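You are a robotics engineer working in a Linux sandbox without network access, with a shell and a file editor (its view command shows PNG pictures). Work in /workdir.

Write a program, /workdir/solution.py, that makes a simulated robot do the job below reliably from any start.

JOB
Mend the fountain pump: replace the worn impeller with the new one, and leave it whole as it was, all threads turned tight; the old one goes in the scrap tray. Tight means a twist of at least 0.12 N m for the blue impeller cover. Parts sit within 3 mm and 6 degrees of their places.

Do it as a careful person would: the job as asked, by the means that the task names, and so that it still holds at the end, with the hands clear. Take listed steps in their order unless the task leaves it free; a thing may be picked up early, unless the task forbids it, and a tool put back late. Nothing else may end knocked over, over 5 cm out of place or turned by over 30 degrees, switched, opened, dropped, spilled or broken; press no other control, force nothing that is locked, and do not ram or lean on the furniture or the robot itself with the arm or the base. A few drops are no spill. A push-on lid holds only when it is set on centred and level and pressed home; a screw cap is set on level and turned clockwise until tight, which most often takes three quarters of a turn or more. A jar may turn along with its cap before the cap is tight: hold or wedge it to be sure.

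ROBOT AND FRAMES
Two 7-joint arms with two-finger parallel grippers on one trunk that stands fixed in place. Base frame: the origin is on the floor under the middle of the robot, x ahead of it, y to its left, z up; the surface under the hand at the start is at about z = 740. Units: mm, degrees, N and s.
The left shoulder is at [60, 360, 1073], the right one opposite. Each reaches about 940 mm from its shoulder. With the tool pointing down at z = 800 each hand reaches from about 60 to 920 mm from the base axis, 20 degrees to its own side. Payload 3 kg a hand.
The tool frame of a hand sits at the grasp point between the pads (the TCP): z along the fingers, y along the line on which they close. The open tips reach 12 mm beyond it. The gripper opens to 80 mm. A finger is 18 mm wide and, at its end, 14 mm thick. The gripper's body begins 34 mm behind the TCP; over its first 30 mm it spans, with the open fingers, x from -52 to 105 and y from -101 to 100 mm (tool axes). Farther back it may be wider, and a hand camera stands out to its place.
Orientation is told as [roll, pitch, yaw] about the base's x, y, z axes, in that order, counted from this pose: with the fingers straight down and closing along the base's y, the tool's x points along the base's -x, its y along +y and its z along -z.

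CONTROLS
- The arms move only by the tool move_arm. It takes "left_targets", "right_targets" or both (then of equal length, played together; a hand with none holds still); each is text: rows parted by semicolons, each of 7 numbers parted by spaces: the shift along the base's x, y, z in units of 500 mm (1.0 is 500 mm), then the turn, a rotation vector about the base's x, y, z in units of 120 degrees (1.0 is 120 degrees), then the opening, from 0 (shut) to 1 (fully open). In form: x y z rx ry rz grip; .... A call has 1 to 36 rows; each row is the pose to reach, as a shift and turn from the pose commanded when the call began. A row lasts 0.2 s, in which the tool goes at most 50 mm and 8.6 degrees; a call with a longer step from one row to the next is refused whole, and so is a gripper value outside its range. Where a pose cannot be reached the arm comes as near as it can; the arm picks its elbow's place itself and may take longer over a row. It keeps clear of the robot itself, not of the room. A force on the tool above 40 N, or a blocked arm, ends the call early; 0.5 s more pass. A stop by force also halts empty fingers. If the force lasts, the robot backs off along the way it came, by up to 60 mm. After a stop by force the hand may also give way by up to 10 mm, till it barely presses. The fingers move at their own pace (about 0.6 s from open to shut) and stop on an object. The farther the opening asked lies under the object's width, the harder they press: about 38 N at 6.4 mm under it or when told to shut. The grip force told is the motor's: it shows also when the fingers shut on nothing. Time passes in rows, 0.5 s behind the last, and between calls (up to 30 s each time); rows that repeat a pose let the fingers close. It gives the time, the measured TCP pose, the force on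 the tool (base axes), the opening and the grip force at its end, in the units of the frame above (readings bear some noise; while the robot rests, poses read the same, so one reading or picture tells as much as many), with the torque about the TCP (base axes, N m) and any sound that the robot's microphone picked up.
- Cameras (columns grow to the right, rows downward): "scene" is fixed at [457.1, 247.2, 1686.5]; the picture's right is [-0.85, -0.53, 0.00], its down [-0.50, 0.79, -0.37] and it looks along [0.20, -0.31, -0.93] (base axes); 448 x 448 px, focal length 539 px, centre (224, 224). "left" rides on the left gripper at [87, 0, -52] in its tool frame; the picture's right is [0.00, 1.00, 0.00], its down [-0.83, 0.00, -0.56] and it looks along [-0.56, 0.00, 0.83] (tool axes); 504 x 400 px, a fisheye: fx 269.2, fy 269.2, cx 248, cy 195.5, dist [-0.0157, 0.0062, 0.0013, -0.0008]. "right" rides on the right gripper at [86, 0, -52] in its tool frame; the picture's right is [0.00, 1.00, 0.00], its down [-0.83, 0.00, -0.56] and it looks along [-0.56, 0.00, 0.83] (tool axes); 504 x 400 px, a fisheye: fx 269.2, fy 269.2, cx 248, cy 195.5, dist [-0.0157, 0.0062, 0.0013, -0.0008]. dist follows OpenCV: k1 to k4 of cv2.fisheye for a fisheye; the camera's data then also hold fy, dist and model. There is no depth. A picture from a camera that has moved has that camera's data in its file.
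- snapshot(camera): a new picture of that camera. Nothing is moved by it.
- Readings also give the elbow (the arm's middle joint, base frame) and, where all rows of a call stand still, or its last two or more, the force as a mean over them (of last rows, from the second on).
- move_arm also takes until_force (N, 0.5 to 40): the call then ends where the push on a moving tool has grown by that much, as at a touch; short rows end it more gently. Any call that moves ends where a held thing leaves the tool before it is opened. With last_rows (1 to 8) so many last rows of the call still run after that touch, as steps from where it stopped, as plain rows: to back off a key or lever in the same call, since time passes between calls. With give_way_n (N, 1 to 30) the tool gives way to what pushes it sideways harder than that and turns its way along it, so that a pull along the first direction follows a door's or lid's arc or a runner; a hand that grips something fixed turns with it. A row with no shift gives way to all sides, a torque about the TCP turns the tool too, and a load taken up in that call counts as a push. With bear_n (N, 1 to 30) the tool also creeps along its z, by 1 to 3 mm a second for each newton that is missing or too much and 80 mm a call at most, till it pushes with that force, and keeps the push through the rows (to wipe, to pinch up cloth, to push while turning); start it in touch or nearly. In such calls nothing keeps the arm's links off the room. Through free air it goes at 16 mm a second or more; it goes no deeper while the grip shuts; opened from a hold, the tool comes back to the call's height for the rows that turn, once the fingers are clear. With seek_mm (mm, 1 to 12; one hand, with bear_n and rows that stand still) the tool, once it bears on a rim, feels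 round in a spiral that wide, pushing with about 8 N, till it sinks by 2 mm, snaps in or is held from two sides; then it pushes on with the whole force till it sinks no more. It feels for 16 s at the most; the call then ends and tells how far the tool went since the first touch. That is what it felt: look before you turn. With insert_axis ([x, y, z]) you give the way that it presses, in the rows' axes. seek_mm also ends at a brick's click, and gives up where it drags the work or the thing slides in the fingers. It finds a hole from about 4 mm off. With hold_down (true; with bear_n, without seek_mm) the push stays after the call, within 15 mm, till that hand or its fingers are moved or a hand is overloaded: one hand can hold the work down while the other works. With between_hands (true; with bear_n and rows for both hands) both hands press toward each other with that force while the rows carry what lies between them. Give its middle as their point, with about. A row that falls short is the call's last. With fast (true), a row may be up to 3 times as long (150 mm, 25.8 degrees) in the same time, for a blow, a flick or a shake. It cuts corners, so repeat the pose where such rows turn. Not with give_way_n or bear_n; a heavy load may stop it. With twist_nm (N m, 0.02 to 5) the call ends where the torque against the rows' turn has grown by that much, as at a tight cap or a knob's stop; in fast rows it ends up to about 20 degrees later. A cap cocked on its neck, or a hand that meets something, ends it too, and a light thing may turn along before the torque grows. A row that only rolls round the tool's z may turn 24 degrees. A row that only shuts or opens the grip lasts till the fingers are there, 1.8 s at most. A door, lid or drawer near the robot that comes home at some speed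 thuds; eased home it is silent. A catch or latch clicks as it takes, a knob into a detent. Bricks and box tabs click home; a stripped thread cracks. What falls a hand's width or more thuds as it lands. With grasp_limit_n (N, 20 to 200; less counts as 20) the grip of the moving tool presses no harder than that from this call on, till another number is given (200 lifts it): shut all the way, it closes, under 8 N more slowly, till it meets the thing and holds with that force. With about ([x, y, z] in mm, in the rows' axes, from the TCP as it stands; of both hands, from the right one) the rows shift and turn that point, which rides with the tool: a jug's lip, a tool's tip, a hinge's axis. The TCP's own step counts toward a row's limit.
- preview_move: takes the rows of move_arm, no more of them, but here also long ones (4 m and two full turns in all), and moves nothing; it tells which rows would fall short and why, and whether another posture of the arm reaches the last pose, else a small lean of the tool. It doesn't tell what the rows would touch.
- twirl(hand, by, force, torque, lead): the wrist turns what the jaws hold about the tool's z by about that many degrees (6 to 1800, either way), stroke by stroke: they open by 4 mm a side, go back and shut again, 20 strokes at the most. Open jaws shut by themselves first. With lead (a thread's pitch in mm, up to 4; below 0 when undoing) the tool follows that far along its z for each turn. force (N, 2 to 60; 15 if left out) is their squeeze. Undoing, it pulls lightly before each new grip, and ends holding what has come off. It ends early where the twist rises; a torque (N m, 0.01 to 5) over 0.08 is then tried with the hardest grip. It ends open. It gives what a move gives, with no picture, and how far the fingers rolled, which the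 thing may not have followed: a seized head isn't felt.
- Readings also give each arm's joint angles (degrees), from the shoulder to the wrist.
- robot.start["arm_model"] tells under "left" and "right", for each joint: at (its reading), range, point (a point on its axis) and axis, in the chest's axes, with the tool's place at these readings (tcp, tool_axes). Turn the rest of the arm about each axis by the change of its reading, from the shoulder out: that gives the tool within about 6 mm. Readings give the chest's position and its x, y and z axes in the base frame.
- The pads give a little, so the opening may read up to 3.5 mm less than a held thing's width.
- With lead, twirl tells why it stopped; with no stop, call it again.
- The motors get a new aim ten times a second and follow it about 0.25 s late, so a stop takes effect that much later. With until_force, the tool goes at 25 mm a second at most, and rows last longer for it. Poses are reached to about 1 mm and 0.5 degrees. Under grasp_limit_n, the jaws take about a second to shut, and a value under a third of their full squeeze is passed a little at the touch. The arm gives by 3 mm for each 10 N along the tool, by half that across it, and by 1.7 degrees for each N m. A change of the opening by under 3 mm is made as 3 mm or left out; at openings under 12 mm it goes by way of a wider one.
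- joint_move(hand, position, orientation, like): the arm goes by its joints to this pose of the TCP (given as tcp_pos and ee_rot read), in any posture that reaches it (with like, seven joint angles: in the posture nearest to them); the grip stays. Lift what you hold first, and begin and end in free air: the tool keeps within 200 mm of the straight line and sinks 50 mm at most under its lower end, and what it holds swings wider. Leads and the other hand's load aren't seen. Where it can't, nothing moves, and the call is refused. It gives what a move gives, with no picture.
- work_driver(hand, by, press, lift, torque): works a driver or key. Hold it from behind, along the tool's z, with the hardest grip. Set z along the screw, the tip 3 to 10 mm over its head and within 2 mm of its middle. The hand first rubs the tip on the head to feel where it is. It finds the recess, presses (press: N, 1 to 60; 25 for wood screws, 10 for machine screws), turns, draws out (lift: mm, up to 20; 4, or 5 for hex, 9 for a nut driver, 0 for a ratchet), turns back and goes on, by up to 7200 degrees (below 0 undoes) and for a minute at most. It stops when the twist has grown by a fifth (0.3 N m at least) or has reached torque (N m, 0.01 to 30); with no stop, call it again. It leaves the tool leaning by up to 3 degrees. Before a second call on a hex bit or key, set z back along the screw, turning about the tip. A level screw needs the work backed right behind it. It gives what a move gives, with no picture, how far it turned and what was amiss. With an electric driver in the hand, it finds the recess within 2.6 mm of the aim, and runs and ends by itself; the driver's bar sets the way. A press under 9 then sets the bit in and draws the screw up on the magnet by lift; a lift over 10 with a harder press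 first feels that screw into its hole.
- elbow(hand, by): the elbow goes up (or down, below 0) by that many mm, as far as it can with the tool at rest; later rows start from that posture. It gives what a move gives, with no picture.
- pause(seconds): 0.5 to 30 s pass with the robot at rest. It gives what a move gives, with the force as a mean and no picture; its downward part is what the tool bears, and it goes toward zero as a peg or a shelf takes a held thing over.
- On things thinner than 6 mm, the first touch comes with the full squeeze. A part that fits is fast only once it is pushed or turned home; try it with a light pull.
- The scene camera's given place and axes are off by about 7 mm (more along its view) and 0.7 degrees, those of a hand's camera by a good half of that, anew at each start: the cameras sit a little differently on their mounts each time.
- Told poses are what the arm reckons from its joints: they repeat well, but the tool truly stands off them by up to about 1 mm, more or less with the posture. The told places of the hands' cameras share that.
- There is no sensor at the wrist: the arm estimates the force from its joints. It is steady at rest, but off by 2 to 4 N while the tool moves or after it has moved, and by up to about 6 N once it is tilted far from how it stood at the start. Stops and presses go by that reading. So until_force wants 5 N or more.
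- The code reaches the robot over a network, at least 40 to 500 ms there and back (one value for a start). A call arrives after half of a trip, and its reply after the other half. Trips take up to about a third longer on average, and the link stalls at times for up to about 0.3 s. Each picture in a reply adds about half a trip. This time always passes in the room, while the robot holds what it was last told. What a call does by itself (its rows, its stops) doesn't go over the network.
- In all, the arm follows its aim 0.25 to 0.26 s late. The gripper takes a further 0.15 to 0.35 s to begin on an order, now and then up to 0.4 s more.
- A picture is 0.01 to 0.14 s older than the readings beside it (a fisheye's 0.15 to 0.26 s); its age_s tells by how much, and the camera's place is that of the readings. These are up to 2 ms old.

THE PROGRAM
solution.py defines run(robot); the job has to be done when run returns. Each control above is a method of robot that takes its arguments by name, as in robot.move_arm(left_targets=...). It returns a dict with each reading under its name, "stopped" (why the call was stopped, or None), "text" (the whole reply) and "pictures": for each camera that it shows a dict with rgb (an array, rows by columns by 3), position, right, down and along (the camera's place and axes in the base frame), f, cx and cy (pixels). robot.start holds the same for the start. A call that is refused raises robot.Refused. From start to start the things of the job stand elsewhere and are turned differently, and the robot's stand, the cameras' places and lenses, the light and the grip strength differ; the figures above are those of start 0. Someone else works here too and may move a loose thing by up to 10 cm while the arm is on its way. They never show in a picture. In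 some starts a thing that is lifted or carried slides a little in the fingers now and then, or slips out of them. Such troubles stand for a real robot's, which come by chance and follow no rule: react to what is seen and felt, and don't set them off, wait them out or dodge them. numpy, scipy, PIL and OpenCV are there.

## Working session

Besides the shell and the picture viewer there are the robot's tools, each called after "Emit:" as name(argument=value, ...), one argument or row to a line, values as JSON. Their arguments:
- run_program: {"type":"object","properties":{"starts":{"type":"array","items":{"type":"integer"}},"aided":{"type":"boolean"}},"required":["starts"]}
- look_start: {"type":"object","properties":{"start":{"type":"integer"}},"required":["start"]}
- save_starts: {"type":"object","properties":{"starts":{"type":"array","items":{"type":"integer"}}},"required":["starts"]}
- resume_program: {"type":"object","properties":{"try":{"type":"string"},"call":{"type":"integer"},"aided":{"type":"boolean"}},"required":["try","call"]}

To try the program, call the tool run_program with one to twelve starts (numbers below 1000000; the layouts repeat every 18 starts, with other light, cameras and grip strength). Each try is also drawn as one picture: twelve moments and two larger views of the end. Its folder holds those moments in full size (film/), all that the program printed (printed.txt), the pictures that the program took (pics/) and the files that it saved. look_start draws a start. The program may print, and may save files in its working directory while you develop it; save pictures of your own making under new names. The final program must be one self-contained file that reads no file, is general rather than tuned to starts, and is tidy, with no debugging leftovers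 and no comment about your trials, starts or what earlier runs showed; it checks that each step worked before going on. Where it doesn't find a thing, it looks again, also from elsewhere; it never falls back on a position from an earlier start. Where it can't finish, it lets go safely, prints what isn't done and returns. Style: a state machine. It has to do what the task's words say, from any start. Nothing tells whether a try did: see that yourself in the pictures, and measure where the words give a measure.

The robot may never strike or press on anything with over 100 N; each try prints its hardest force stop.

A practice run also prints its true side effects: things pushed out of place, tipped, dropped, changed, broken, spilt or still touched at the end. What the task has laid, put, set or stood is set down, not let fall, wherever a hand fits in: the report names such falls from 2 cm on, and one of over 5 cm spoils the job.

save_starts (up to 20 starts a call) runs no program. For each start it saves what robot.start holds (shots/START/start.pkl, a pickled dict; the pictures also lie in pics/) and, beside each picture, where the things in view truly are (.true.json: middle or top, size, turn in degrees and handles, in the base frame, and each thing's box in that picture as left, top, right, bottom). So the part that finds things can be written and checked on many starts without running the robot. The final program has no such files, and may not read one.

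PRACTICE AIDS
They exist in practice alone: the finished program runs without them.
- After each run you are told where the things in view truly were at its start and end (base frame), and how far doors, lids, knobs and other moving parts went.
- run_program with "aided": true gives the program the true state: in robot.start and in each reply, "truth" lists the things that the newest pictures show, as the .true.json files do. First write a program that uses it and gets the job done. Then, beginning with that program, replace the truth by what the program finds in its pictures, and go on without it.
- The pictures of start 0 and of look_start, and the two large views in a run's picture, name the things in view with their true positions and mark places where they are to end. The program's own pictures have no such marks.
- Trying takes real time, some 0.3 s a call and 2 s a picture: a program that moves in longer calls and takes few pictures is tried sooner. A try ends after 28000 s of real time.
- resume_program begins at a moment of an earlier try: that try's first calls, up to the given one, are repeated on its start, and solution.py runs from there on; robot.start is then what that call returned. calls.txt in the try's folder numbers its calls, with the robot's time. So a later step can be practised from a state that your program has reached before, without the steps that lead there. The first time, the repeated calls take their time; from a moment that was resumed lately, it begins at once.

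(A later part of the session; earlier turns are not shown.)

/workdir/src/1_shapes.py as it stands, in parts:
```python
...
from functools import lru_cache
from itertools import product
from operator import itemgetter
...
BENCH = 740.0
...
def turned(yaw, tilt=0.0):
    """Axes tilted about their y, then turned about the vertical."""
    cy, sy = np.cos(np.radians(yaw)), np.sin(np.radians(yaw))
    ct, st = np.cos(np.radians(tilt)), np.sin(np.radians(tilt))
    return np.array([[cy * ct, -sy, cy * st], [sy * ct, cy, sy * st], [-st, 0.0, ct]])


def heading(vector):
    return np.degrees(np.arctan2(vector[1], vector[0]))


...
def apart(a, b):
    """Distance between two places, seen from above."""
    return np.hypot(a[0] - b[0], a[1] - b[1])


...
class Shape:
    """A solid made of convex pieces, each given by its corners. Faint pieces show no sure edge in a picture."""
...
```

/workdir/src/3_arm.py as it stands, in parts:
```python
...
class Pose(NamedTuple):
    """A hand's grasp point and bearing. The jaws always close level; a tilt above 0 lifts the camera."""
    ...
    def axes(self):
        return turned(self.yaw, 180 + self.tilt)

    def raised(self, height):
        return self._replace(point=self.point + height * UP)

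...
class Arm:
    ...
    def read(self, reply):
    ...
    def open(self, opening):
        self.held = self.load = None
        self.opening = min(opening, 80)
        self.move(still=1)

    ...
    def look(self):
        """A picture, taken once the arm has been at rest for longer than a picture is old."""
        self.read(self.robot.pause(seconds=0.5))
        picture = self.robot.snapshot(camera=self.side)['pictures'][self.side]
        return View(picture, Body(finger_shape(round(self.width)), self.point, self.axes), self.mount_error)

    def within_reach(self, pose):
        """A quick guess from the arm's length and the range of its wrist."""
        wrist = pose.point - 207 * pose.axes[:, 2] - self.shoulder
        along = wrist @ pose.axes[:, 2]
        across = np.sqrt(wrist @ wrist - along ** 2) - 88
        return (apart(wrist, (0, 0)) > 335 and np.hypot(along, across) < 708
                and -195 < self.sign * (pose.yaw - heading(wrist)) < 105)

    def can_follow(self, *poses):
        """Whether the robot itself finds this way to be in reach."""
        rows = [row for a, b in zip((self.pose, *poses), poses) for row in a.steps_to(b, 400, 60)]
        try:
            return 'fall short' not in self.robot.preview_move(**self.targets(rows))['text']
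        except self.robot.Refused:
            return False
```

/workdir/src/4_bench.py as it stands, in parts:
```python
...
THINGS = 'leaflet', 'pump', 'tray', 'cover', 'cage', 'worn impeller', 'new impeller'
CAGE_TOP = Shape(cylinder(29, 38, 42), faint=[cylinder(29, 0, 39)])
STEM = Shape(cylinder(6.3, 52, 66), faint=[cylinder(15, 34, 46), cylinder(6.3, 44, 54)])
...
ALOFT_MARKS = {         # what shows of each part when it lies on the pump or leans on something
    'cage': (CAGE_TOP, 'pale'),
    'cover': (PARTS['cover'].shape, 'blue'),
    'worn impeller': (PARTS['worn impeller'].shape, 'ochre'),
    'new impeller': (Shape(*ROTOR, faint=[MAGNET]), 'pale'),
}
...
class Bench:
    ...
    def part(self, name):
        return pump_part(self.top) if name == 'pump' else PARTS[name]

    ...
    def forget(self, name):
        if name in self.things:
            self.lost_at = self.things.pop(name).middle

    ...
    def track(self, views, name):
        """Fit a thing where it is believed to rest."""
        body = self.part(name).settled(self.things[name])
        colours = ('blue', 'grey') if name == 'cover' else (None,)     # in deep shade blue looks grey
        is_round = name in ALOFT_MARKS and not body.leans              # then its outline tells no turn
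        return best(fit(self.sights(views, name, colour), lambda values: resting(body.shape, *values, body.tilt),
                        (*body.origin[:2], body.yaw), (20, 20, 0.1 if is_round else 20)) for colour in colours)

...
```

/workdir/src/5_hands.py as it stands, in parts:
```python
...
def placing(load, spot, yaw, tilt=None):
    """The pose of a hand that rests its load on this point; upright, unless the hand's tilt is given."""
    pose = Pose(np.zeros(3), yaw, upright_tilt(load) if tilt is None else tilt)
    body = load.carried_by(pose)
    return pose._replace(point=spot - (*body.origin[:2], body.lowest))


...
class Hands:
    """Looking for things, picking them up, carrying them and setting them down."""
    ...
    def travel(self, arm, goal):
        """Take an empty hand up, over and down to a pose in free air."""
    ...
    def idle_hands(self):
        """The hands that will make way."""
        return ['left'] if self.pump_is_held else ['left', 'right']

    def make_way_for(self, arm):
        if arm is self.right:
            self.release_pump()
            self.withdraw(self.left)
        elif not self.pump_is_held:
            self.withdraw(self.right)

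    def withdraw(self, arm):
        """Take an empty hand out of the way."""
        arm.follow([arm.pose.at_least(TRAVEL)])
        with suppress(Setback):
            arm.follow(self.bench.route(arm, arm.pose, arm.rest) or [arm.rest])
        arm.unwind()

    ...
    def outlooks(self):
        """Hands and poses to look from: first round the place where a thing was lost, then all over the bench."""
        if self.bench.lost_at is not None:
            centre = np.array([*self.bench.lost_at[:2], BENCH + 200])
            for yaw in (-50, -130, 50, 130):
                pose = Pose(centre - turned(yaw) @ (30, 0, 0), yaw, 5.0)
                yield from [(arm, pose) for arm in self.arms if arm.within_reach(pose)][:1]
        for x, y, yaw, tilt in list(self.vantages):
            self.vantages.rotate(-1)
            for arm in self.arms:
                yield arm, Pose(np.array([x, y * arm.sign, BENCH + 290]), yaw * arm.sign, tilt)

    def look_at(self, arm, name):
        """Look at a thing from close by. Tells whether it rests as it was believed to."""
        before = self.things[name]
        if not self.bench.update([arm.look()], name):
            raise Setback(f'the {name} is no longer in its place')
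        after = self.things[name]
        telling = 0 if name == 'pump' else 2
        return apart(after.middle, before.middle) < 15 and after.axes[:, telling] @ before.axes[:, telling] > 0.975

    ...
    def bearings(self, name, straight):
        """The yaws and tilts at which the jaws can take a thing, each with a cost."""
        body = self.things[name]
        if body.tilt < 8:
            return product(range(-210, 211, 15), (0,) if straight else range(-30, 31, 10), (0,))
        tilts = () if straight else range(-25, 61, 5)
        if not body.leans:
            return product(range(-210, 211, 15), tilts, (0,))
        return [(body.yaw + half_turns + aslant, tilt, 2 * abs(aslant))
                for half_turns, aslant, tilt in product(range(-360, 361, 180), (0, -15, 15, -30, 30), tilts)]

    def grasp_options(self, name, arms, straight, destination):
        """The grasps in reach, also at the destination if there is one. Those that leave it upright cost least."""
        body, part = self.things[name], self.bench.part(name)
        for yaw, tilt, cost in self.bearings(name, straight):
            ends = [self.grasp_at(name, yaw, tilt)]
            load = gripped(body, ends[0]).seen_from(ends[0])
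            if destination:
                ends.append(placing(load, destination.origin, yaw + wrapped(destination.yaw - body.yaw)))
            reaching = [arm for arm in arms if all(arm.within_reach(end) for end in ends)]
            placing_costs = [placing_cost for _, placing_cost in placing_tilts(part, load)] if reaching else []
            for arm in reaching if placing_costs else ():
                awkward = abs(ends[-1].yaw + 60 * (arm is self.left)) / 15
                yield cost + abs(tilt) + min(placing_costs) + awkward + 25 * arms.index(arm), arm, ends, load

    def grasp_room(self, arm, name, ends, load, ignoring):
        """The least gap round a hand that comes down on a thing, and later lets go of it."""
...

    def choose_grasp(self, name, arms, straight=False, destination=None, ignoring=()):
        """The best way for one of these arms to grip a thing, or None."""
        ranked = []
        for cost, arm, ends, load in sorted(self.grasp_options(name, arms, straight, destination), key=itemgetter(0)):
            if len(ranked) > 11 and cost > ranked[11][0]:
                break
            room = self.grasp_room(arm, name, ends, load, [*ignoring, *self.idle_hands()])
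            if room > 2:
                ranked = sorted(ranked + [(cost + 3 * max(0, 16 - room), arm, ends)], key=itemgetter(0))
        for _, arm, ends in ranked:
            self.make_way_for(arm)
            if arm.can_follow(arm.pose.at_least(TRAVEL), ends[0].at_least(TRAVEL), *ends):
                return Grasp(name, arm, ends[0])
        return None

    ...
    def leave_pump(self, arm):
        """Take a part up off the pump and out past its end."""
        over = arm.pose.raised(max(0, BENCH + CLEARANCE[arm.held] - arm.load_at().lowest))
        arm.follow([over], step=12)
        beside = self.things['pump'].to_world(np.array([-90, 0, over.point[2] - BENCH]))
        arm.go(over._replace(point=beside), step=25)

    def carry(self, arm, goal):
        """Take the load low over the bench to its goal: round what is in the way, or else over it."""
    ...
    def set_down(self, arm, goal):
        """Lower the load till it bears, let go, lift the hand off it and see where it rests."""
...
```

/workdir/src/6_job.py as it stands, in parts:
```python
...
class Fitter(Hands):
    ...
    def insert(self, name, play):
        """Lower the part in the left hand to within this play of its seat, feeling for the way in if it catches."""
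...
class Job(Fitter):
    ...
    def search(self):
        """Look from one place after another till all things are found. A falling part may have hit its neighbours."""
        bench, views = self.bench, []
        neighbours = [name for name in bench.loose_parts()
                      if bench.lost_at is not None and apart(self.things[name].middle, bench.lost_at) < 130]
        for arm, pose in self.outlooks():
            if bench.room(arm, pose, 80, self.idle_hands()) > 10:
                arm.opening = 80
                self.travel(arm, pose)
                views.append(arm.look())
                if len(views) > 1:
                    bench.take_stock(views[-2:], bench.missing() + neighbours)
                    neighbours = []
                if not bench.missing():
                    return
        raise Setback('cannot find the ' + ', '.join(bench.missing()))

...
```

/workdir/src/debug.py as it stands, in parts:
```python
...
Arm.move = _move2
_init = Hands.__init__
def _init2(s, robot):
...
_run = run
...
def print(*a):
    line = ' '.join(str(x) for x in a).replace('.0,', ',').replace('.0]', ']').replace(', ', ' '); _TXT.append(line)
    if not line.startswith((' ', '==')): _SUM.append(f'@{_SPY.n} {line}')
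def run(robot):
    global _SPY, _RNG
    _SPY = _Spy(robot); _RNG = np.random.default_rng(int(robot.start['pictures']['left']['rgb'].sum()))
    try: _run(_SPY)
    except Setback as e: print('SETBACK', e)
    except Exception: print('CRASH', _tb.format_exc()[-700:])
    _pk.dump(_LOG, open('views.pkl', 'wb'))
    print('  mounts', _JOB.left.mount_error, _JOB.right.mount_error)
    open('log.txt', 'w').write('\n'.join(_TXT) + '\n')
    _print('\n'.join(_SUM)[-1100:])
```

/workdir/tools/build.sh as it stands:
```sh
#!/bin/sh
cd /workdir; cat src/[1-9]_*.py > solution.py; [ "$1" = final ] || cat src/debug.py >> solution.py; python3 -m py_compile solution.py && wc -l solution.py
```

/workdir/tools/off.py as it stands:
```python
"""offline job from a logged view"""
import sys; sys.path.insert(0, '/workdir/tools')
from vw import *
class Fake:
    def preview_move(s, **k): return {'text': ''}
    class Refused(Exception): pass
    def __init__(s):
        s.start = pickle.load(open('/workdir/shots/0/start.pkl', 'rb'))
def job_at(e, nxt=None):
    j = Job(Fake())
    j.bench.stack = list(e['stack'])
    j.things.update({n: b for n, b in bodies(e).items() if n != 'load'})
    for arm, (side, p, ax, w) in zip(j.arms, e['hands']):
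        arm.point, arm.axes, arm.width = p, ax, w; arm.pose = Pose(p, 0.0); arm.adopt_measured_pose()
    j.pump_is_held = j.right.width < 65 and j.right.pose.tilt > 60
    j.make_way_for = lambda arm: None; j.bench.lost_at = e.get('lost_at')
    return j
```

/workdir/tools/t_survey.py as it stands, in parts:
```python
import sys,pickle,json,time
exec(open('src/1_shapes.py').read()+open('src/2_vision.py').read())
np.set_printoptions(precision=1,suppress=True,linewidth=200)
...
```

```bash
cd /workdir && python3 - <<'EOF'
import re
def sub(path, old, new):
    s = open(path).read()
    assert s.count(old) == 1, (path, old, s.count(old))
    open(path, 'w').write(s.replace(old, new))

sub('src/1_shapes.py', 'from itertools import product', 'from itertools import islice, product')

sub('src/3_arm.py', '''    def within_reach(self, pose):
        """A quick guess from the arm's length and the range of its wrist."""
        wrist = pose.point - 207 * pose.axes[:, 2] - self.shoulder
        along = wrist @ pose.axes[:, 2]
        across = np.sqrt(wrist @ wrist - along ** 2) - 88
        return (apart(wrist, (0, 0)) > 335 and np.hypot(along, across) < 708
                and -195 < self.sign * (pose.yaw - heading(wrist)) < 105)
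''', '''    def within_reach(self, pose, cramped=False):
        """A quick guess from the arm's length, the range of its wrist and the room that the other arm leaves."""
        wrist = pose.point - 207 * pose.axes[:, 2] - self.shoulder
        along = wrist @ pose.axes[:, 2]
        across = np.sqrt(wrist @ wrist - along ** 2) - 88
        return (apart(wrist, (0, 0)) > (275 if cramped else 335) and np.hypot(along, across) < 708
                and -195 < self.sign * (pose.yaw - heading(wrist)) < 105 and self.sign * wrist[1] > -600)
''')

sub('src/4_bench.py', '''CAGE_TOP = Shape(''', '''IN_SHADE = {'cover': ['grey'], 'new impeller': ['grey', 'pale']}    # there blue looks grey, and wood dark
CAGE_TOP = Shape(''')
sub('src/4_bench.py', '''        colours = ('blue', 'grey') if name == 'cover' else (None,)     # in deep shade blue looks grey
        is_round = name in ALOFT_MARKS and not body.leans              # then its outline tells no turn
''', '''        colours = self.part(name).colour, *IN_SHADE.get(name, ())
        is_round = name in ALOFT_MARKS and not body.leans   # then its outline tells no turn
''')

sub('src/5_hands.py', '''            for yaw in (-50, -130, 50, 130):
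                pose = Pose(centre - turned(yaw) @ (30, 0, 0), yaw, 5.0)
                yield from [(arm, pose) for arm in self.arms if arm.within_reach(pose)][:1]
''', '''            for yaw in (-50, -130, 50, 130):
                poses = [Pose(centre + turned(yaw) @ (ahead, 0, 0), yaw, tilt) for ahead, tilt in ((-30, 5), (70, 30))]
                yield from [(arm, pose) for pose, arm in product(poses, self.arms) if arm.within_reach(pose)][:1]
''')
sub('src/5_hands.py', '''    def look_at(self, arm, name):''', '''    def look_from(self, arm, pose):
        """A view from this pose, or None if the hand can't get there."""
        if self.bench.room(arm, pose, 80, self.idle_hands()) < 10:
            return None
        arm.opening = 80
        try:
            self.travel(arm, pose)
        except Setback:
            self.withdraw(arm)
            return None
        return arm.look()

    def look_at(self, arm, name):''')
sub('src/5_hands.py', 'range(-30, 31, 10), (0,))', 'range(-40, 41, 10), (0,))')
sub('src/5_hands.py', '''            reaching = [arm for arm in arms if all(arm.within_reach(end) for end in ends)]
''', '''            reaching = [arm for arm in arms if all(arm.within_reach(end, cramped=True) for end in ends)]
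''')
sub('src/5_hands.py', '''                awkward = abs(ends[-1].yaw + 60 * (arm is self.left)) / 15
''', '''                awkward = abs(ends[-1].yaw + 60 * (arm is self.left)) / 15 + 40 * (not all(map(arm.within_reach, ends)))
''')
sub('src/5_hands.py', '''    def choose_grasp(self, name, arms, straight=False, destination=None, ignoring=()):
        """The best way for one of these arms to grip a thing, or None."""
        ranked = []
        for cost, arm, ends, load in sorted(self.grasp_options(name, arms, straight, destination), key=itemgetter(0)):
            if len(ranked) > 11 and cost > ranked[11][0]:
                break
            room = self.grasp_room(arm, name, ends, load, [*ignoring, *self.idle_hands()])
            if room > 2:
                ranked = sorted(ranked + [(cost + 3 * max(0, 16 - room), arm, ends)], key=itemgetter(0))
        for _, arm, ends in ranked:
            self.make_way_for(arm)
''', '''    def roomy_grasps(self, name, options, ignoring):
        """Those of these grasps that leave room for the hand, the best first. A close fit adds to the cost."""
        ranked = []
        for cost, arm, ends, load in sorted(options, key=itemgetter(0)):
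            while ranked and ranked[0][0] <= cost:
                yield ranked.pop(0)
            room = self.grasp_room(arm, name, ends, load, [*ignoring, *self.idle_hands()])
            if room > 2:
                ranked = sorted(ranked + [(cost + 3 * max(0, 16 - room), arm, ends)], key=itemgetter(0))
        yield from ranked

    def choose_grasp(self, name, arms, straight=False, destination=None, ignoring=()):
        """The best way for one of these arms to grip a thing, or None."""
        options = self.grasp_options(name, arms, straight, destination)
        for _, arm, ends in islice(self.roomy_grasps(name, options, ignoring), 80):
            self.make_way_for(arm)
''')

sub('src/6_job.py', '''            if bench.room(arm, pose, 80, self.idle_hands()) > 10:
                arm.opening = 80
                self.travel(arm, pose)
                views.append(arm.look())
                if len(views) > 1:
''', '''            if view := self.look_from(arm, pose):
                views.append(view)
                if len(views) > 1:
''')
EOF
python3 - <<'EOF'
import sys; sys.path.insert(0, '/workdir/tools')
from off import *
# where does the camera's axis meet the bench for the local outlooks?
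for ahead, tilt in ((-30, 5), (70, 30), (40, 35), (0,35)):
    p = Pose(np.array([ahead, 0, BENCH + 200.]), 0, tilt)
    eye = p.point + p.axes @ (87, 0, -52); d = p.axes @ (-.5624, 0, .8269)
    print(ahead, tilt, 'eye', eye, 'hit', eye + d * (BENCH - eye[2]) / d[2], 'wrist', p.point - 207 * p.axes[:, 2])
EOF
```

```text
-30 5 eye [-112.1    0.   999.4] hit [ 33.   0. 740.] wrist [ -12.     0.  1146.2]
70 30 eye [  20.7    0.  1028.5] hit [ 41.9   0.  740. ] wrist [ 173.5    0.  1119.3]
40 35 eye [  -1.4    0.  1032.5] hit [ -5.4   0.  740. ] wrist [ 158.7    0.  1109.6]
0 35 eye [ -41.4    0.  1032.5] hit [-45.4   0.  740. ] wrist [ 118.7    0.  1109.6]
```

```bash
cd /workdir && sed -i 's/((-30, 5), (70, 30))/((-30, 5), (90, 35))/' src/5_hands.py && tools/build.sh && python3 -c "import solution" && awk 'length > 120 {print FILENAME": "FNR}' src/[1-9]*.py
```

```text
1762 solution.py
```

Emit:
run_program(
  starts=[2004,1017],
  aided=true,
)

```text
start 2004: the program ran to its end; ended at 684 s after 425 calls; force stops 0; side effects: none; picture: runs/034_start2004/film.png
truly, at the start (base frame, mm): fountain pump middle [663.0, 135.0, 784.0], turned -139.0 degrees; new impeller middle [761.0, 177.0, 773.0], turned 80.0 degrees; blue impeller cover middle [680.0, 149.0, 810.0], turned -139.0 degrees; grey strainer cage middle [680.0, 149.0, 819.0], turned -139.0 degrees; scrap tray top [710.0, -235.0, 744.0], turned -90.0 degrees; scrap tray middle [710.0, -235.0, 757.0], turned -90.0 degrees
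truly, at the end (base frame, mm): fountain pump middle [663.0, 136.0, 784.0], turned -141.0 degrees; blue impeller cover middle [681.0, 150.0, 810.0], turned 158.0 degrees; grey strainer cage middle [681.0, 150.0, 819.0], turned -139.0 degrees; worn impeller middle [710.0, -234.0, 777.0], turned 172.0 degrees; scrap tray top [710.0, -235.0, 744.0], turned -90.0 degrees; scrap tray middle [710.0, -235.0, 757.0], turned -90.0 degrees
@302 scrap_worn: the worn impeller slipped out of the fingers
@376 return_pump: the left hand did not get to its pose
@408 The pump is mended.

start 1017: the program ran to its end; ended at 653 s after 410 calls; force stops 0; side effects: none; picture: runs/034_start1017/film.png
truly, at the start (base frame, mm): fountain pump middle [563.0, 57.0, 784.0], turned -141.0 degrees; new impeller middle [680.0, 62.0, 773.0], turned -120.0 degrees; blue impeller cover middle [580.0, 71.0, 810.0], turned -141.0 degrees; grey strainer cage middle [580.0, 71.0, 819.0], turned -141.0 degrees; scrap tray top [710.0, -185.0, 744.0], turned -90.0 degrees; scrap tray middle [710.0, -185.0, 757.0], turned -90.0 degrees
truly, at the end (base frame, mm): fountain pump middle [562.0, 58.0, 784.0], turned -142.0 degrees; blue impeller cover middle [580.0, 71.0, 810.0], turned 156.0 degrees; grey strainer cage middle [580.0, 71.0, 819.0], turned -140.0 degrees; worn impeller middle [712.0, -185.0, 777.0], turned -40.0 degrees; scrap tray top [710.0, -185.0, 744.0], turned -90.0 degrees; scrap tray middle [710.0, -185.0, 757.0], turned -90.0 degrees
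@307 scrap_worn: the worn impeller slipped out of the fingers
@394 The pump is mended.
```

```bash
cd /workdir && cat tools/lg.sh; awk '/== return_pump/{f=1} f' runs/034_start2004/log.txt | cut -c1-190 | head -48
```

```text
#!/bin/bash
# lg.sh RUN from to : log without moves between call numbers
awk -v a=${2:-0} -v b=${3:-99999} -v m=${4:-0} '/^   \.[0-9]/{k=substr($1,2)+0; if(k) n=k; if(!m) next} n>=a && n<=b {print (/^   \./?"":n) $0}' /workdir/runs/$1/log.txt | cut -c1-170
== return_pump
   .363 t619 r 1r [709.9 -235.2 899.4] [0.1 0.1 0] w34.4 F[0.6 0 -1.4] T0.1   
   .364 t621 r 8r [419.3 -380.1 999.5] [0.2 -0.2 0] w34.4 F[1.1 0.8 -0.3] T0.15   
   .0 rest right [ -1. -28.  -2. 158.  -1.  50.  -2.]
  pick pump left [478.   36.9 826. ] yaw -30 tilt 0 body yaw -90 tilt 0
   .365 t624 l 9r [477.8 36.7 899.9] [-0.1 0.1 -30] w79.9 F[0.3 0.2 0.5] T0.07   
   .366 t625 l 1r [478 37.2 890.8] [-0.1 0.1 -30] w79.9 F[0.1 0.8 -0.2] T0.17 until_force=12  
  see pump v[52] q0.74/0.74 n1  err [-1.2  0.   0. ] yaw 2 tilt 0/0 true [478 14 784]
   .369 t629 l 11r [476.6 36.8 848.1] [-0.1 0.1 -30] w79.9 F[-0.1 0.3 0.4] T0.13 until_force=8  
  see pump v[53] q0.66/0.66 n1  err [-0.3 -0.4  0. ] yaw 1 tilt 0/0 true [478 14 784]
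   .372 t631 l 1r [477.5 36.6 848.1] [-0.1 0.1 -30] w79.9 F[-0.3 0.4 0.7] T0.13   
   .373 t633 l 6r [477.7 36 826.3] [-0.1 0.1 -30] w79.9 F[-0.4 1.1 0.5] T0.09 until_force=8  
   .374 t634 l 3r [477.9 36.2 826.4] [-0.1 0.1 -30] w57.7 F[-0.61 1.07 0.34] T0.15   
   .375 t636 l 2r [478.5 36.5 840.5] [-0.1 0 -30] w57.0 F[1.5 2.5 -0.1] T-0.06   
   .376 t638 l 10r [495.6 45.2 840.6] [-0.1 0.1 -34.8] w57.0 F[-1 1.2 0.2] T0.2 until_force=10 the force on the tool changed by as much as wa 
return_pump: the left hand did not get to its pose
== free_hands
  put pump [495.5  45.1 826.5] yaw -35 tilt 0
   .377 t639 l 10r [495.2 45.3 840.4] [0.1 -0.1 -34.8] w57.0 F[-0.8 0.2 0.3] T0.13 until_force=6 the force on the tool changed by as much as wa 
   .378 t640 l 2r [495.2 45.2 840.5] [0.1 -0.1 -34.8] w79.9 F[-0.3 0.4 0.4] T0.12   
   .379 t641 l 4r [495.1 46.2 905.6] [0.1 -0.1 -34.8] w79.9 F[0.9 0.5 -1.2] T0.05   
  see pump v[54] q0.68/0.68 n1  err [-1.7  0.1  0. ] yaw 1 tilt 0/0 true [492 23 784]
== return_pump
  pick pump left [492.7  45.4 826. ] yaw -45 tilt 0 body yaw -96 tilt 0
   .382 t643 l 2r [492.7 45.5 900.2] [0.1 -0.1 -45.3] w79.9 F[-0.5 -0.3 0.8] T0.05   
   .383 t644 l 1r [492.6 45.5 891.1] [0.1 -0.1 -45.1] w79.9 F[-0.2 0.4 0.9] T0.1 until_force=12  
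  see pump v[55] q0.64/0.64 n1  err [-1.4  0.2  0. ] yaw 1 tilt 0/0 true [492 23 784]
   .386 t648 l 11r [493.1 45.7 848] [0.1 -0.1 -45.1] w79.9 F[0.4 0.1 1.1] T0.09 until_force=8  
  see pump v[56] q0.60/0.60 n1  err [-1.  -0.2  0. ] yaw 1 tilt 0/0 true [492 23 784]
   .389 t652 l 6r [493 45.3 826.3] [0.1 -0.1 -45.1] w79.9 F[-0.4 1.4 1.1] T0.11 until_force=8  
   .390 t653 l 3r [493 45.5 826.4] [0.1 0 -45.1] w57.7 F[-0.75 1.94 1.89] T0.08   
   .391 t654 l 2r [493.7 45.6 839.4] [0.2 0.3 -45.1] w57.7 F[-1.3 1.1 -7.1] T0.02   
   .392 t664 l 9r [680.1 150.4 840.5] [0 0.4 -88.3] w57.7 F[-0.5 0.6 -7.1] T0.03 until_force=10  
  put pump [680.1 149.8 826.5] yaw -88 tilt 0
   .393 t666 l 10r [680 150.7 826.9] [-0.1 0.2 -88.4] w57.7 F[-0.1 1.6 -5] T-0.06 until_force=6 the force on the tool changed by as much as wa 
   .394 t667 l 3r [680.1 150.8 826.9] [-0.2 0.2 -88.4] w57.7 F[-0.8 1.4 -5.2] T-0.08 until_force=6 the force on the tool changed by as much as wa 
   .395 t669 l 2r [680 150.8 827] [0.2 -0.1 -88.4] w79.9 F[0.2 0.8 0.7] T0.04   
   .396 t670 l 4r [680.1 150.3 891.9] [0.2 -0.1 -88.4] w79.9 F[-0.8 0.3 -0.1] T0.02   
  see pump v[57] q0.71/0.71 n1  err [-0.8  0.3  0. ] yaw 1 tilt 0/0 true [663 136 784]
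== check_tray
   .399 t672 l 1r [680.1 150.2 900] [0.2 -0.1 -88.4] w79.9 F[-0.9 1 -0.7] T0.03   
   .400 t675 l 12r [420.2 379.9 999.3] [0.3 -0.2 -0.1] w79.9 F[-1.5 0.3 0.5] T0.07   
   .0 rest left [-14. -28.  12. 158.   7.  50.  -9.]
   .401 t677 r 7r [680.1 -234.8 899.5] [0 0.2 0] w79.9 F[-0.5 -0.2 0.6] T0.12   
  see tray v[58] q0.72/0.72 n1  err [ 0.7 -0.2  0. ] tilt 0/0 true [710 -235 757]
  see worn impeller v[59] q0.54/0.54 n8  err [ 4.  -0.4 -4. ] tilt 0/0 true [710 -234 777]
== None
   .406 t681 l 2r [420 379.3 1000.2] [0.3 -0.2 -0.1] w79.9 F[-0.21 1.28 1.05] T0.09   
```

```bash
cd /workdir && cat > tools/pulloff.py <<'EOF'
import glob, re
out = []
for p in sorted(glob.glob('/workdir/runs/0[23][0-9]_*/log.txt')):
    L = open(p).read().split('\n'); st = None; pull = []; lifts = []; pick = False; prev = None
    for l in L:
        if l.startswith('=='): st = l[3:]
        if l.startswith('  pick'): pick = 'pump' in l; shut = False
        m = re.match(r'   \.(\d+) t\d+ (\w) (\d+)r \[(.*?)\] \[.*?\] w([\d.]+) F\[(.*?)\]', l)
        if not m: continue
        z = float(m[4].split()[2]); F = [float(x) for x in m[6].split()]; w = float(m[5])
        if st == 'take_off_cage' and m[2] == 'l' and w < 62 and 820 < z < 850: pull.append(F[2])
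        if pick and w < 62:
            if shut: lifts.append((round(F[2] - prev, 1), w)); pick = False
            shut = True
        prev = F[2]
    if pull: print(p.split('/')[-2], 'pull', min(pull), 'lifts', lifts)
EOF
python3 tools/pulloff.py
```

```text
022_start0 pull -20.3 lifts []
022_start2 pull -12.1 lifts []
022_start3 pull -19.4 lifts []
022_start4 pull -13.4 lifts []
022_start5 pull -17.8 lifts []
022_start6 pull -16.0 lifts []
022_start7 pull -17.4 lifts []
023_start1 pull -17.4 lifts []
023_start2 pull -13.1 lifts []
023_start8 pull -10.6 lifts []
024_start1 pull -17.3 lifts []
024_start10 pull -15.7 lifts []
024_start11 pull -15.3 lifts []
024_start12 pull -19.5 lifts []
024_start13 pull -14.8 lifts []
024_start14 pull -16.3 lifts []
024_start15 pull -19.0 lifts []
024_start16 pull -16.7 lifts []
024_start2 pull -12.8 lifts []
024_start3 pull -19.5 lifts []
024_start4 pull -13.7 lifts []
024_start9 pull -11.4 lifts []
025_start10 pull -15.8 lifts [(-6.0, 57.4), (-6.1, 58.1), (-8.5, 57.4)]
025_start11 pull -17.2 lifts [(-8.9, 57.6), (-6.5, 58.0)]
025_start12 pull -19.0 lifts [(-7.0, 57.8), (-7.7, 57.5)]
025_start13 pull -14.1 lifts [(-6.5, 57.4), (-8.0, 57.4), (-6.9, 57.8)]
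025_start2 pull -13.8 lifts [(-6.3, 57.3), (-7.2, 57.7)]
025_start4 pull -16.5 lifts [(-7.7, 57.4), (-7.6, 57.0), (-8.0, 58.0)]
026_start18 pull -14.3 lifts [(-8.8, 57.7), (-10.0, 57.7)]
026_start19 pull -9.3 lifts [(-9.6, 57.9), (-8.6, 57.9)]
026_start20 pull -16.8 lifts [(-7.8, 57.2), (-6.3, 57.6)]
026_start22 pull -15.9 lifts [(-4.6, 57.5), (-7.7, 58.1)]
026_start23 pull -13.7 lifts [(-7.7, 57.4), (-7.8, 57.7)]
026_start24 pull -16.0 lifts [(-9.0, 57.8)]
026_start25 pull -21.1 lifts [(-6.1, 57.7)]
028_start21 pull -14.5 lifts [(-7.6, 57.5), (-10.1, 58.1)]
028_start24 pull -16.4 lifts [(-7.2, 57.8), (-6.7, 57.8)]
028_start25 pull -21.1 lifts [(-9.0, 57.7), (-7.0, 57.4)]
028_start26 pull -14.0 lifts [(-7.4, 57.7), (-7.2, 57.7)]
028_start27 pull -18.6 lifts [(-8.1, 57.6), (-0.1, 58.0)]
028_start28 pull -18.8 lifts [(-4.2, 57.4), (-0.5, 58.0)]
028_start29 pull -13.1 lifts [(-9.1, 57.6), (-10.4, 57.8)]
028_start30 pull -17.5 lifts [(-8.4, 57.8), (-0.4, 57.3)]
029_start113 pull -16.1 lifts [(-4.8, 57.5), (0.1, 57.5)]
029_start140 pull -19.6 lifts [(-8.7, 57.6), (-7.5, 57.6)]
029_start31 pull -17.9 lifts [(-8.4, 57.3), (-7.4, 57.3)]
029_start32 pull -15.4 lifts [(-5.8, 57.8), (-7.0, 57.8)]
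029_start33 pull -10.5 lifts [(-6.2, 57.7), (-6.2, 57.7)]
029_start34 pull -13.8 lifts [(-7.6, 57.8), (-8.0, 58.0)]
029_start35 pull -15.0 lifts [(-11.0, 57.7), (-0.4, 58.1)]
029_start36 pull -11.7 lifts [(-7.2, 57.6), (-6.4, 57.6)]
029_start37 pull -14.5 lifts [(-9.7, 57.6), (-11.2, 57.6)]
029_start38 pull -18.3 lifts [(-6.4, 57.2), (-7.0, 58.0)]
029_start40 pull -15.8 lifts [(-7.2, 57.4), (-6.5, 57.8)]
029_start41 pull -14.4 lifts [(-7.5, 57.2), (0.1, 58.1)]
034_start1017 pull -15.3 lifts [(-7.9, 58.0), (-7.3, 57.6)]
034_start2004 pull -14.0 lifts [(-6.9, 57.7), (-0.4, 57.0), (-9.0, 57.7)]
```

```bash
cd /workdir && for r in 028_start27 028_start28 029_start113 029_start41; do echo "#### $r"; awk '/== return_pump/{f=1} /== check_tray/{f=0} f' runs/$r/log.txt | grep -v ' r [0-9]*r ' | cut -c1-130 | awk '/pick pump/{print} /w5[678]/{g=1} g' | head -11; done
```

```text
#### 028_start27
  pick pump left [478.5  38.5 826. ] yaw -30 tilt 0 body yaw -90 tilt 0
   .370 t689 l 3r [479.6 38.5 825.9] [0.1 0.1 -29.9] w58.0 F[1.59 -0.15 1.7] T-0.08   
   .371 t690 l 2r [479.3 38.2 839.6] [0.3 0.2 -29.9] w58.0 F[0.6 -0.3 -6.9] T0.02   
   .372 t695 l 8r [579.7 71.2 840.1] [0.2 0.2 -80.7] w58.0 F[-2.4 -0.1 -7.9] T-0.06 until_force=10  
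  put pump [579.3  71.  826. ] yaw -81 tilt 0
   .373 t698 l 10r [579.9 71.3 826.3] [0.1 0.2 -80.7] w58.0 F[-0.3 -0.7 -4.3] T0.04 until_force=6 the force on the tool changed by
   .374 t699 l 3r [580 71.5 826.4] [0.1 0.2 -80.7] w58.0 F[-0.2 -0.1 -4.6] T0.1 until_force=6 the force on the tool changed by as 
   .375 t701 l 2r [579.4 71.1 826.2] [0.1 0.2 -80.7] w80.0 F[-0.2 -1.2 0.6] T0.02   
   .376 t703 l 4r [579.3 71.1 891.3] [0.1 0.2 -80.7] w80.0 F[0.2 -1.2 -0.9] T0.19   
  see pump v[54] q0.70/0.70 n1  err [-0.  -0.3  0. ] yaw 2 tilt 0/0 true [562 58 784]
#### 028_start28
  pick pump left [482.2  37.8 826. ] yaw -30 tilt 0 body yaw -90 tilt 0
   .452 t764 l 3r [481.2 38 826.2] [0.2 0 -30.1] w58.0 F[-1.43 -0.15 -1.2] T-0.21   
   .453 t765 l 2r [481.4 38.3 840.5] [0.2 0.1 -30] w58.0 F[-0.2 0.6 -7.7] T-0.23   
   .454 t765 l 1r [481.7 38.3 840.4] [0.2 0.1 -30] w58.0 F[-0.1 0.2 -7.8] T-0.2 until_force=10  
   .455 t771 l 5r [594.7 89.3 840] [0.1 0 -59.2] w58.0 F[-0.9 0.2 -7.6] T-0.15 until_force=10  
  put pump [595.2  87.9 826.3] yaw -59 tilt 0
   .456 t774 l 10r [594.5 89.2 826.4] [0.1 0 -59.3] w58.0 F[0.1 1.1 -7.3] T-0.24 until_force=6 the force on the tool changed by as
   .457 t775 l 3r [595 88.7 826.4] [0.1 0 -59.3] w58.0 F[-0.6 1.4 -7.1] T-0.18 until_force=6 the force on the tool changed by as m
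   .458 t776 l 2r [594.3 88.2 826.6] [0.1 -0.1 -59.3] w80.0 F[-0.6 1.8 -0.8] T-0.17   
   .459 t778 l 4r [594 88.3 891.4] [0.1 0 -59.3] w80.0 F[-0.3 -0.3 -0.7] T-0.26   
  see pump v[66] q0.74/0.74 n1  err [ 1.4 -0.4  0. ] yaw 1 tilt 0/0 true [582 70 784]
#### 029_start113
  pick pump left [481.1  36.3 826. ] yaw -90 tilt 0 body yaw -92 tilt 0
   .348 t658 l 3r [480.7 35.9 826] [0.1 0.2 -89.9] w57.5 F[0.37 -0.7 -0.33] T0.33   
   .349 t659 l 2r [481.7 35.8 839.9] [-0.1 0.4 -89.9] w57.5 F[-0.7 -0.2 -6.6] T0.02   
   .350 t671 l 11r [749.4 -19.1 839.2] [-0.2 0.4 -50.9] w57.5 F[-0.6 1.1 -6.4] T0.17 until_force=10  
  put pump [749.6 -18.6 826. ] yaw -51 tilt 0
   .351 t674 l 10r [750 -18.3 826.6] [-0.1 0.2 -51] w57.5 F[0 0.4 -6] T0.19 until_force=6 the force on the tool changed by as much
   .352 t675 l 3r [750 -18.7 826.5] [-0.1 0.2 -50.9] w57.5 F[0.9 -0.8 -5.1] T0.19 until_force=6 the force on the tool changed by a
   .353 t676 l 2r [750.2 -18.8 826.9] [-0.1 0.2 -50.9] w79.5 F[-0.3 0.2 0.4] T0.2   
   .354 t678 l 4r [750.1 -18.9 891.6] [-0.1 0.2 -50.9] w79.5 F[-0.1 1.1 -0.6] T0.16   
  see pump v[50] q0.79/0.79 n1  err [-0.   1.2  0. ] yaw 0 tilt 0/0 true [762 -37 784]
#### 029_start41
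  pick pump left [477.   36.5 826. ] yaw -90 tilt 0 body yaw -91 tilt 0
   .375 t696 l 3r [477.3 37 825.9] [-0.4 0.1 -89.7] w58.1 F[0.44 0.38 1.46] T0.17   
   .376 t697 l 2r [476.9 37 839.7] [-0.1 0 -89.7] w58.1 F[-0.8 -0.6 -7.1] T-0.21   
   .377 t709 l 12r [748 -17.9 839.6] [-0.3 0.2 -55.3] w58.1 F[-1.2 -0.9 -4.9] T0.11 until_force=10  
  put pump [748.  -18.5 826.1] yaw -55 tilt 0
   .378 t712 l 10r [747.7 -17.2 826.2] [-0.3 0.2 -55.3] w58.1 F[-1.1 -0.4 -4.3] T0.28 until_force=6 the force on the tool changed 
   .379 t713 l 3r [748 -17.4 826.2] [-0.2 0 -55.4] w58.1 F[0.2 0.9 -5.1] T0.27 until_force=6 the force on the tool changed by as m
   .380 t714 l 2r [747.1 -18.2 826.4] [0.3 0 -54.9] w80.1 F[-1.1 -1.1 -0.1] T0.12   
   .381 t716 l 4r [747.6 -17.7 890.7] [0.3 0.1 -54.9] w80.1 F[0.6 0 -1.9] T-0.03   
  see pump v[56] q0.76/0.76 n1  err [-1.8  0.9  0. ] yaw 0 tilt 0/0 true [761 -36 784]
```

```bash
cd /workdir && awk '/== put_on_cage/{f=1} /== scrap_worn/{f=0} f' runs/034_start2004/log.txt | cut -c1-170 | tail -24; ls runs/034_start2004/pics | awk '$0>="372"' | head -30 | tr '\n' ' '
```

```text
   .256 t446 l 9r [408.3 278 899.8] [-0.1 -0.1 -59.7] w79.5 F[1.2 0.4 0.3] T0.08   
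   .257 t450 l 7r [408.8 277.4 833] [-0.1 0.1 -60] w79.5 F[0 1.9 -0.8] T0.07 until_force=12  
  see cage v[35] q0.82/0.82 n1  err [-0.8  0.3  0. ] tilt 0/0 true [409 277 761] shade42=0.95
   .260 t454 l 11r [408.1 277.3 790] [-0.1 0.1 -60] w79.5 F[0.2 0.8 -0.8] T0.03 until_force=8  
  see cage v[36] q0.84/0.84 n1  err [-0.2  0.1  0. ] tilt 0/0 true [409 277 761] shade42=0.89
   .263 t457 l 6r [408.8 276.9 767.9] [-0.1 0.1 -60] w79.5 F[0.7 -0.3 0] T0.11 until_force=8  
   .264 t459 l 3r [408.9 276.8 768] [-0.1 0.1 -60] w57.7 F[0.66 -0.14 0.16] T0.09   
   .265 t460 l 2r [408.6 277.8 781.7] [-0.1 0.1 -60] w57.7 F[0.6 0.3 -0.6] T-0.08   
   .266 t462 l 5r [498.1 192.1 781.7] [-0.1 0.1 -60] w57.7 F[0.4 0.3 -0.6] T0.09   
   .267 t463 l 4r [497.6 192.2 876.1] [-0.2 0.1 -60] w57.7 F[-1 0.8 -1.4] T0.05   
  load cage v37 a0.73 s0.38 d[0.7] model err [-0.5  0.4  0.1] tilt 0/0 true [498 192 869]
   .270 t467 l 8r [478.3 37.2 876] [-0.1 0.1 -59.6] w57.7 F[-0.3 0.1 -1.1] T0.08   
   .271 t468 l 2r [478.2 37.1 875.9] [-0.1 0.1 -59.5] w57.7 F[-0.4 0 -0.9] T0.02   
   .272 t473 l 23r [477.9 37.3 832.1] [-0.1 0.1 -59.5] w57.7 F[-0.2 0.3 -0.1] T0.07 until_force=6  
   .273 t475 l 10r [478.6 37.2 827.3] [0 0.1 -59.5] w57.7 F[-0.4 1.2 0.3] T0.03 until_force=6 the force on the tool changed by as much as wa 
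   .274 t477 l 5r [478.3 37.4 827.3] [0.1 0 -59.8] w57.7 F[-0.5 0.6 -0.2] T0.1 until_force=6 the force on the tool changed by as much as wa 
   .275 t479 l 8r [479.1 36.8 827] [0.2 -0.1 -59.9] w57.7 F[-2.32 2.73 14.9] T0.04 bear_n=15  
   .276 t481 l 8r [478.8 36.9 826] [0.2 -0.2 -59.9] w57.7 F[-5.05 5.09 22.49] T0.0 bear_n=23  ['heard: snap']
   .277 t483 l 2r [477.9 38.1 816.2] [-0.4 0.1 -59.9] w79.5 F[-1.1 0.3 -0.1] T-0.05   
   .278 t485 l 4r [477.9 36.9 880.8] [0.1 0.2 -59.9] w79.5 F[0.7 -0.1 -0.3] T0.03   
   .279 t485 l 1r [477.7 37 900.1] [0.1 0.1 -59.9] w79.5 F[0.6 0.1 0] T-0.07   
   .280 t486 l 2r [477.8 37.1 899.8] [0.1 0.2 -49.9] w79.5 F[0.7 0.3 -0.2] T-0.13   
   .283 t490 l 11r [478.1 36.7 899.9] [-0.2 0 -130.1] w79.5 F[-0.3 0.8 -1.2] T-0.03   
  top cage [38 39] q0.86 [478.   36.9 738.8] True true [479 37 819]
372_left.json 372_left.png 376_left.json 376_left.png 389_left.json 389_left.png 399_right.json 399_right.png 403_right.json 403_right.png 413_right.json 413_right.png 416_right.json 416_right.png 424_right.json 424_right.png 431_left.json 431_left.png 434_left.json 434_left.png 445_left.json 445_left.png 450_left.json 450_left.png 453_left.json 453_left.png 464_left.json 464_left.png 469_right.json 469_right.png 
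```

```bash
cd /workdir && python3 -c "
from PIL import Image
import glob
ids=[431,434,445,450,453,464]
ims=[Image.open(glob.glob(f'runs/034_start2004/pics/{i:03d}_*.png')[0]) for i in ids]
W,H=ims[0].size
m=Image.new('RGB',(W*3,H*2))
for k,im in enumerate(ims): m.paste(im,((k%3)*W,(k//3)*H))
m.save('view/a.png')
import sys; sys.path.insert(0,'tools')
from vw import *
L=load('034_start2004')
for k in range(52,58): print(k, {n:(t['centre'],t['tilt'],t['yaw']) for n,t in L[k]['truth'].items() if n in ('fountain pump','grey strainer cage')})
"
```

```text
52 {'fountain pump': ([478.0, 14.0, 784.0], 0, -92.0), 'grey strainer cage': ([479.0, 37.0, 819.0], 0, -90.0)}
53 {'fountain pump': ([478.0, 14.0, 784.0], 0, -92.0), 'grey strainer cage': ([479.0, 37.0, 819.0], 0, -90.0)}
54 {'fountain pump': ([492.0, 23.0, 784.0], 0, -97.0), 'grey strainer cage': ([495.0, 46.0, 819.0], 0, -95.0)}
55 {'fountain pump': ([492.0, 23.0, 784.0], 0, -97.0), 'grey strainer cage': ([495.0, 46.0, 819.0], 0, -95.0)}
56 {'fountain pump': ([492.0, 23.0, 784.0], 0, -97.0), 'grey strainer cage': ([495.0, 46.0, 819.0], 0, -95.0)}
57 {'fountain pump': ([663.0, 136.0, 784.0], 0, -141.0), 'grey strainer cage': ([681.0, 150.0, 819.0], 0, -139.0)}
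```

View /workdir/view/a.png

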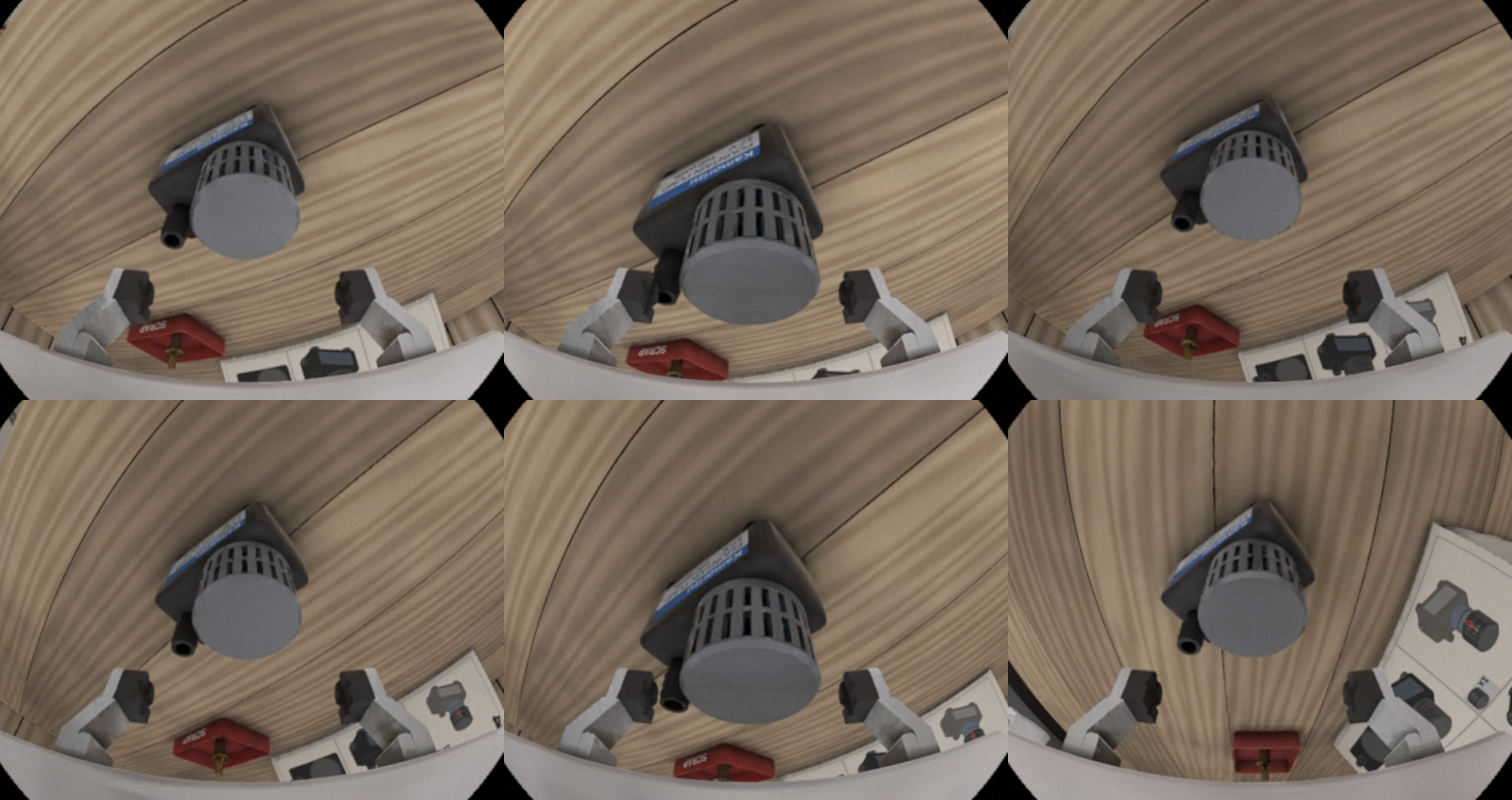

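```bash
cd /workdir && python3 - <<'EOF'
s = open('src/debug.py').read()
s = s.replace("_init = Hands.__init__", '''_AWKWARD = {'cage': [(313, 276), (340, 390), (312, 330)], 'cover': [(312, 150), (318, 60), (330, 230)]}
_park = Hands.park
def _park2(s, arm, wish, clear_of=None):
    name = arm.held
    if name not in _AWKWARD or not s.pump_is_held: return _park(s, arm, wish, clear_of)
    spots = _AWKWARD.pop(name); x, y = spots[_PICK % len(spots)]
    s.leave_pump(arm)
    for dx, yaw in product(range(0, 60, 6), (-90, -60, -120, -30, -150, 0)):
        goal = placing(arm.load, np.array([x + dx, y, BENCH]), yaw)
        if s.bench.room(arm, goal, 80) > 8 and arm.can_follow(goal.raised(30), goal): break
    s.carry(arm, goal); s.set_down(arm, goal); s.withdraw(arm)
    print('TEST parked', name, goal.point); s.bench.forget(name)
Hands.park = _park2
_init = Hands.__init__''')
s = s.replace("    global _SPY, _RNG\n", "    global _SPY, _RNG, _PICK\n").replace("    try: _run(_SPY)", "    _PICK = int(_RNG.integers(3))\n    try: _run(_SPY)")
open('src/debug.py', 'w').write(s)
EOF
tools/build.sh && python3 -c "import solution"
```

```text
1776 solution.py
```

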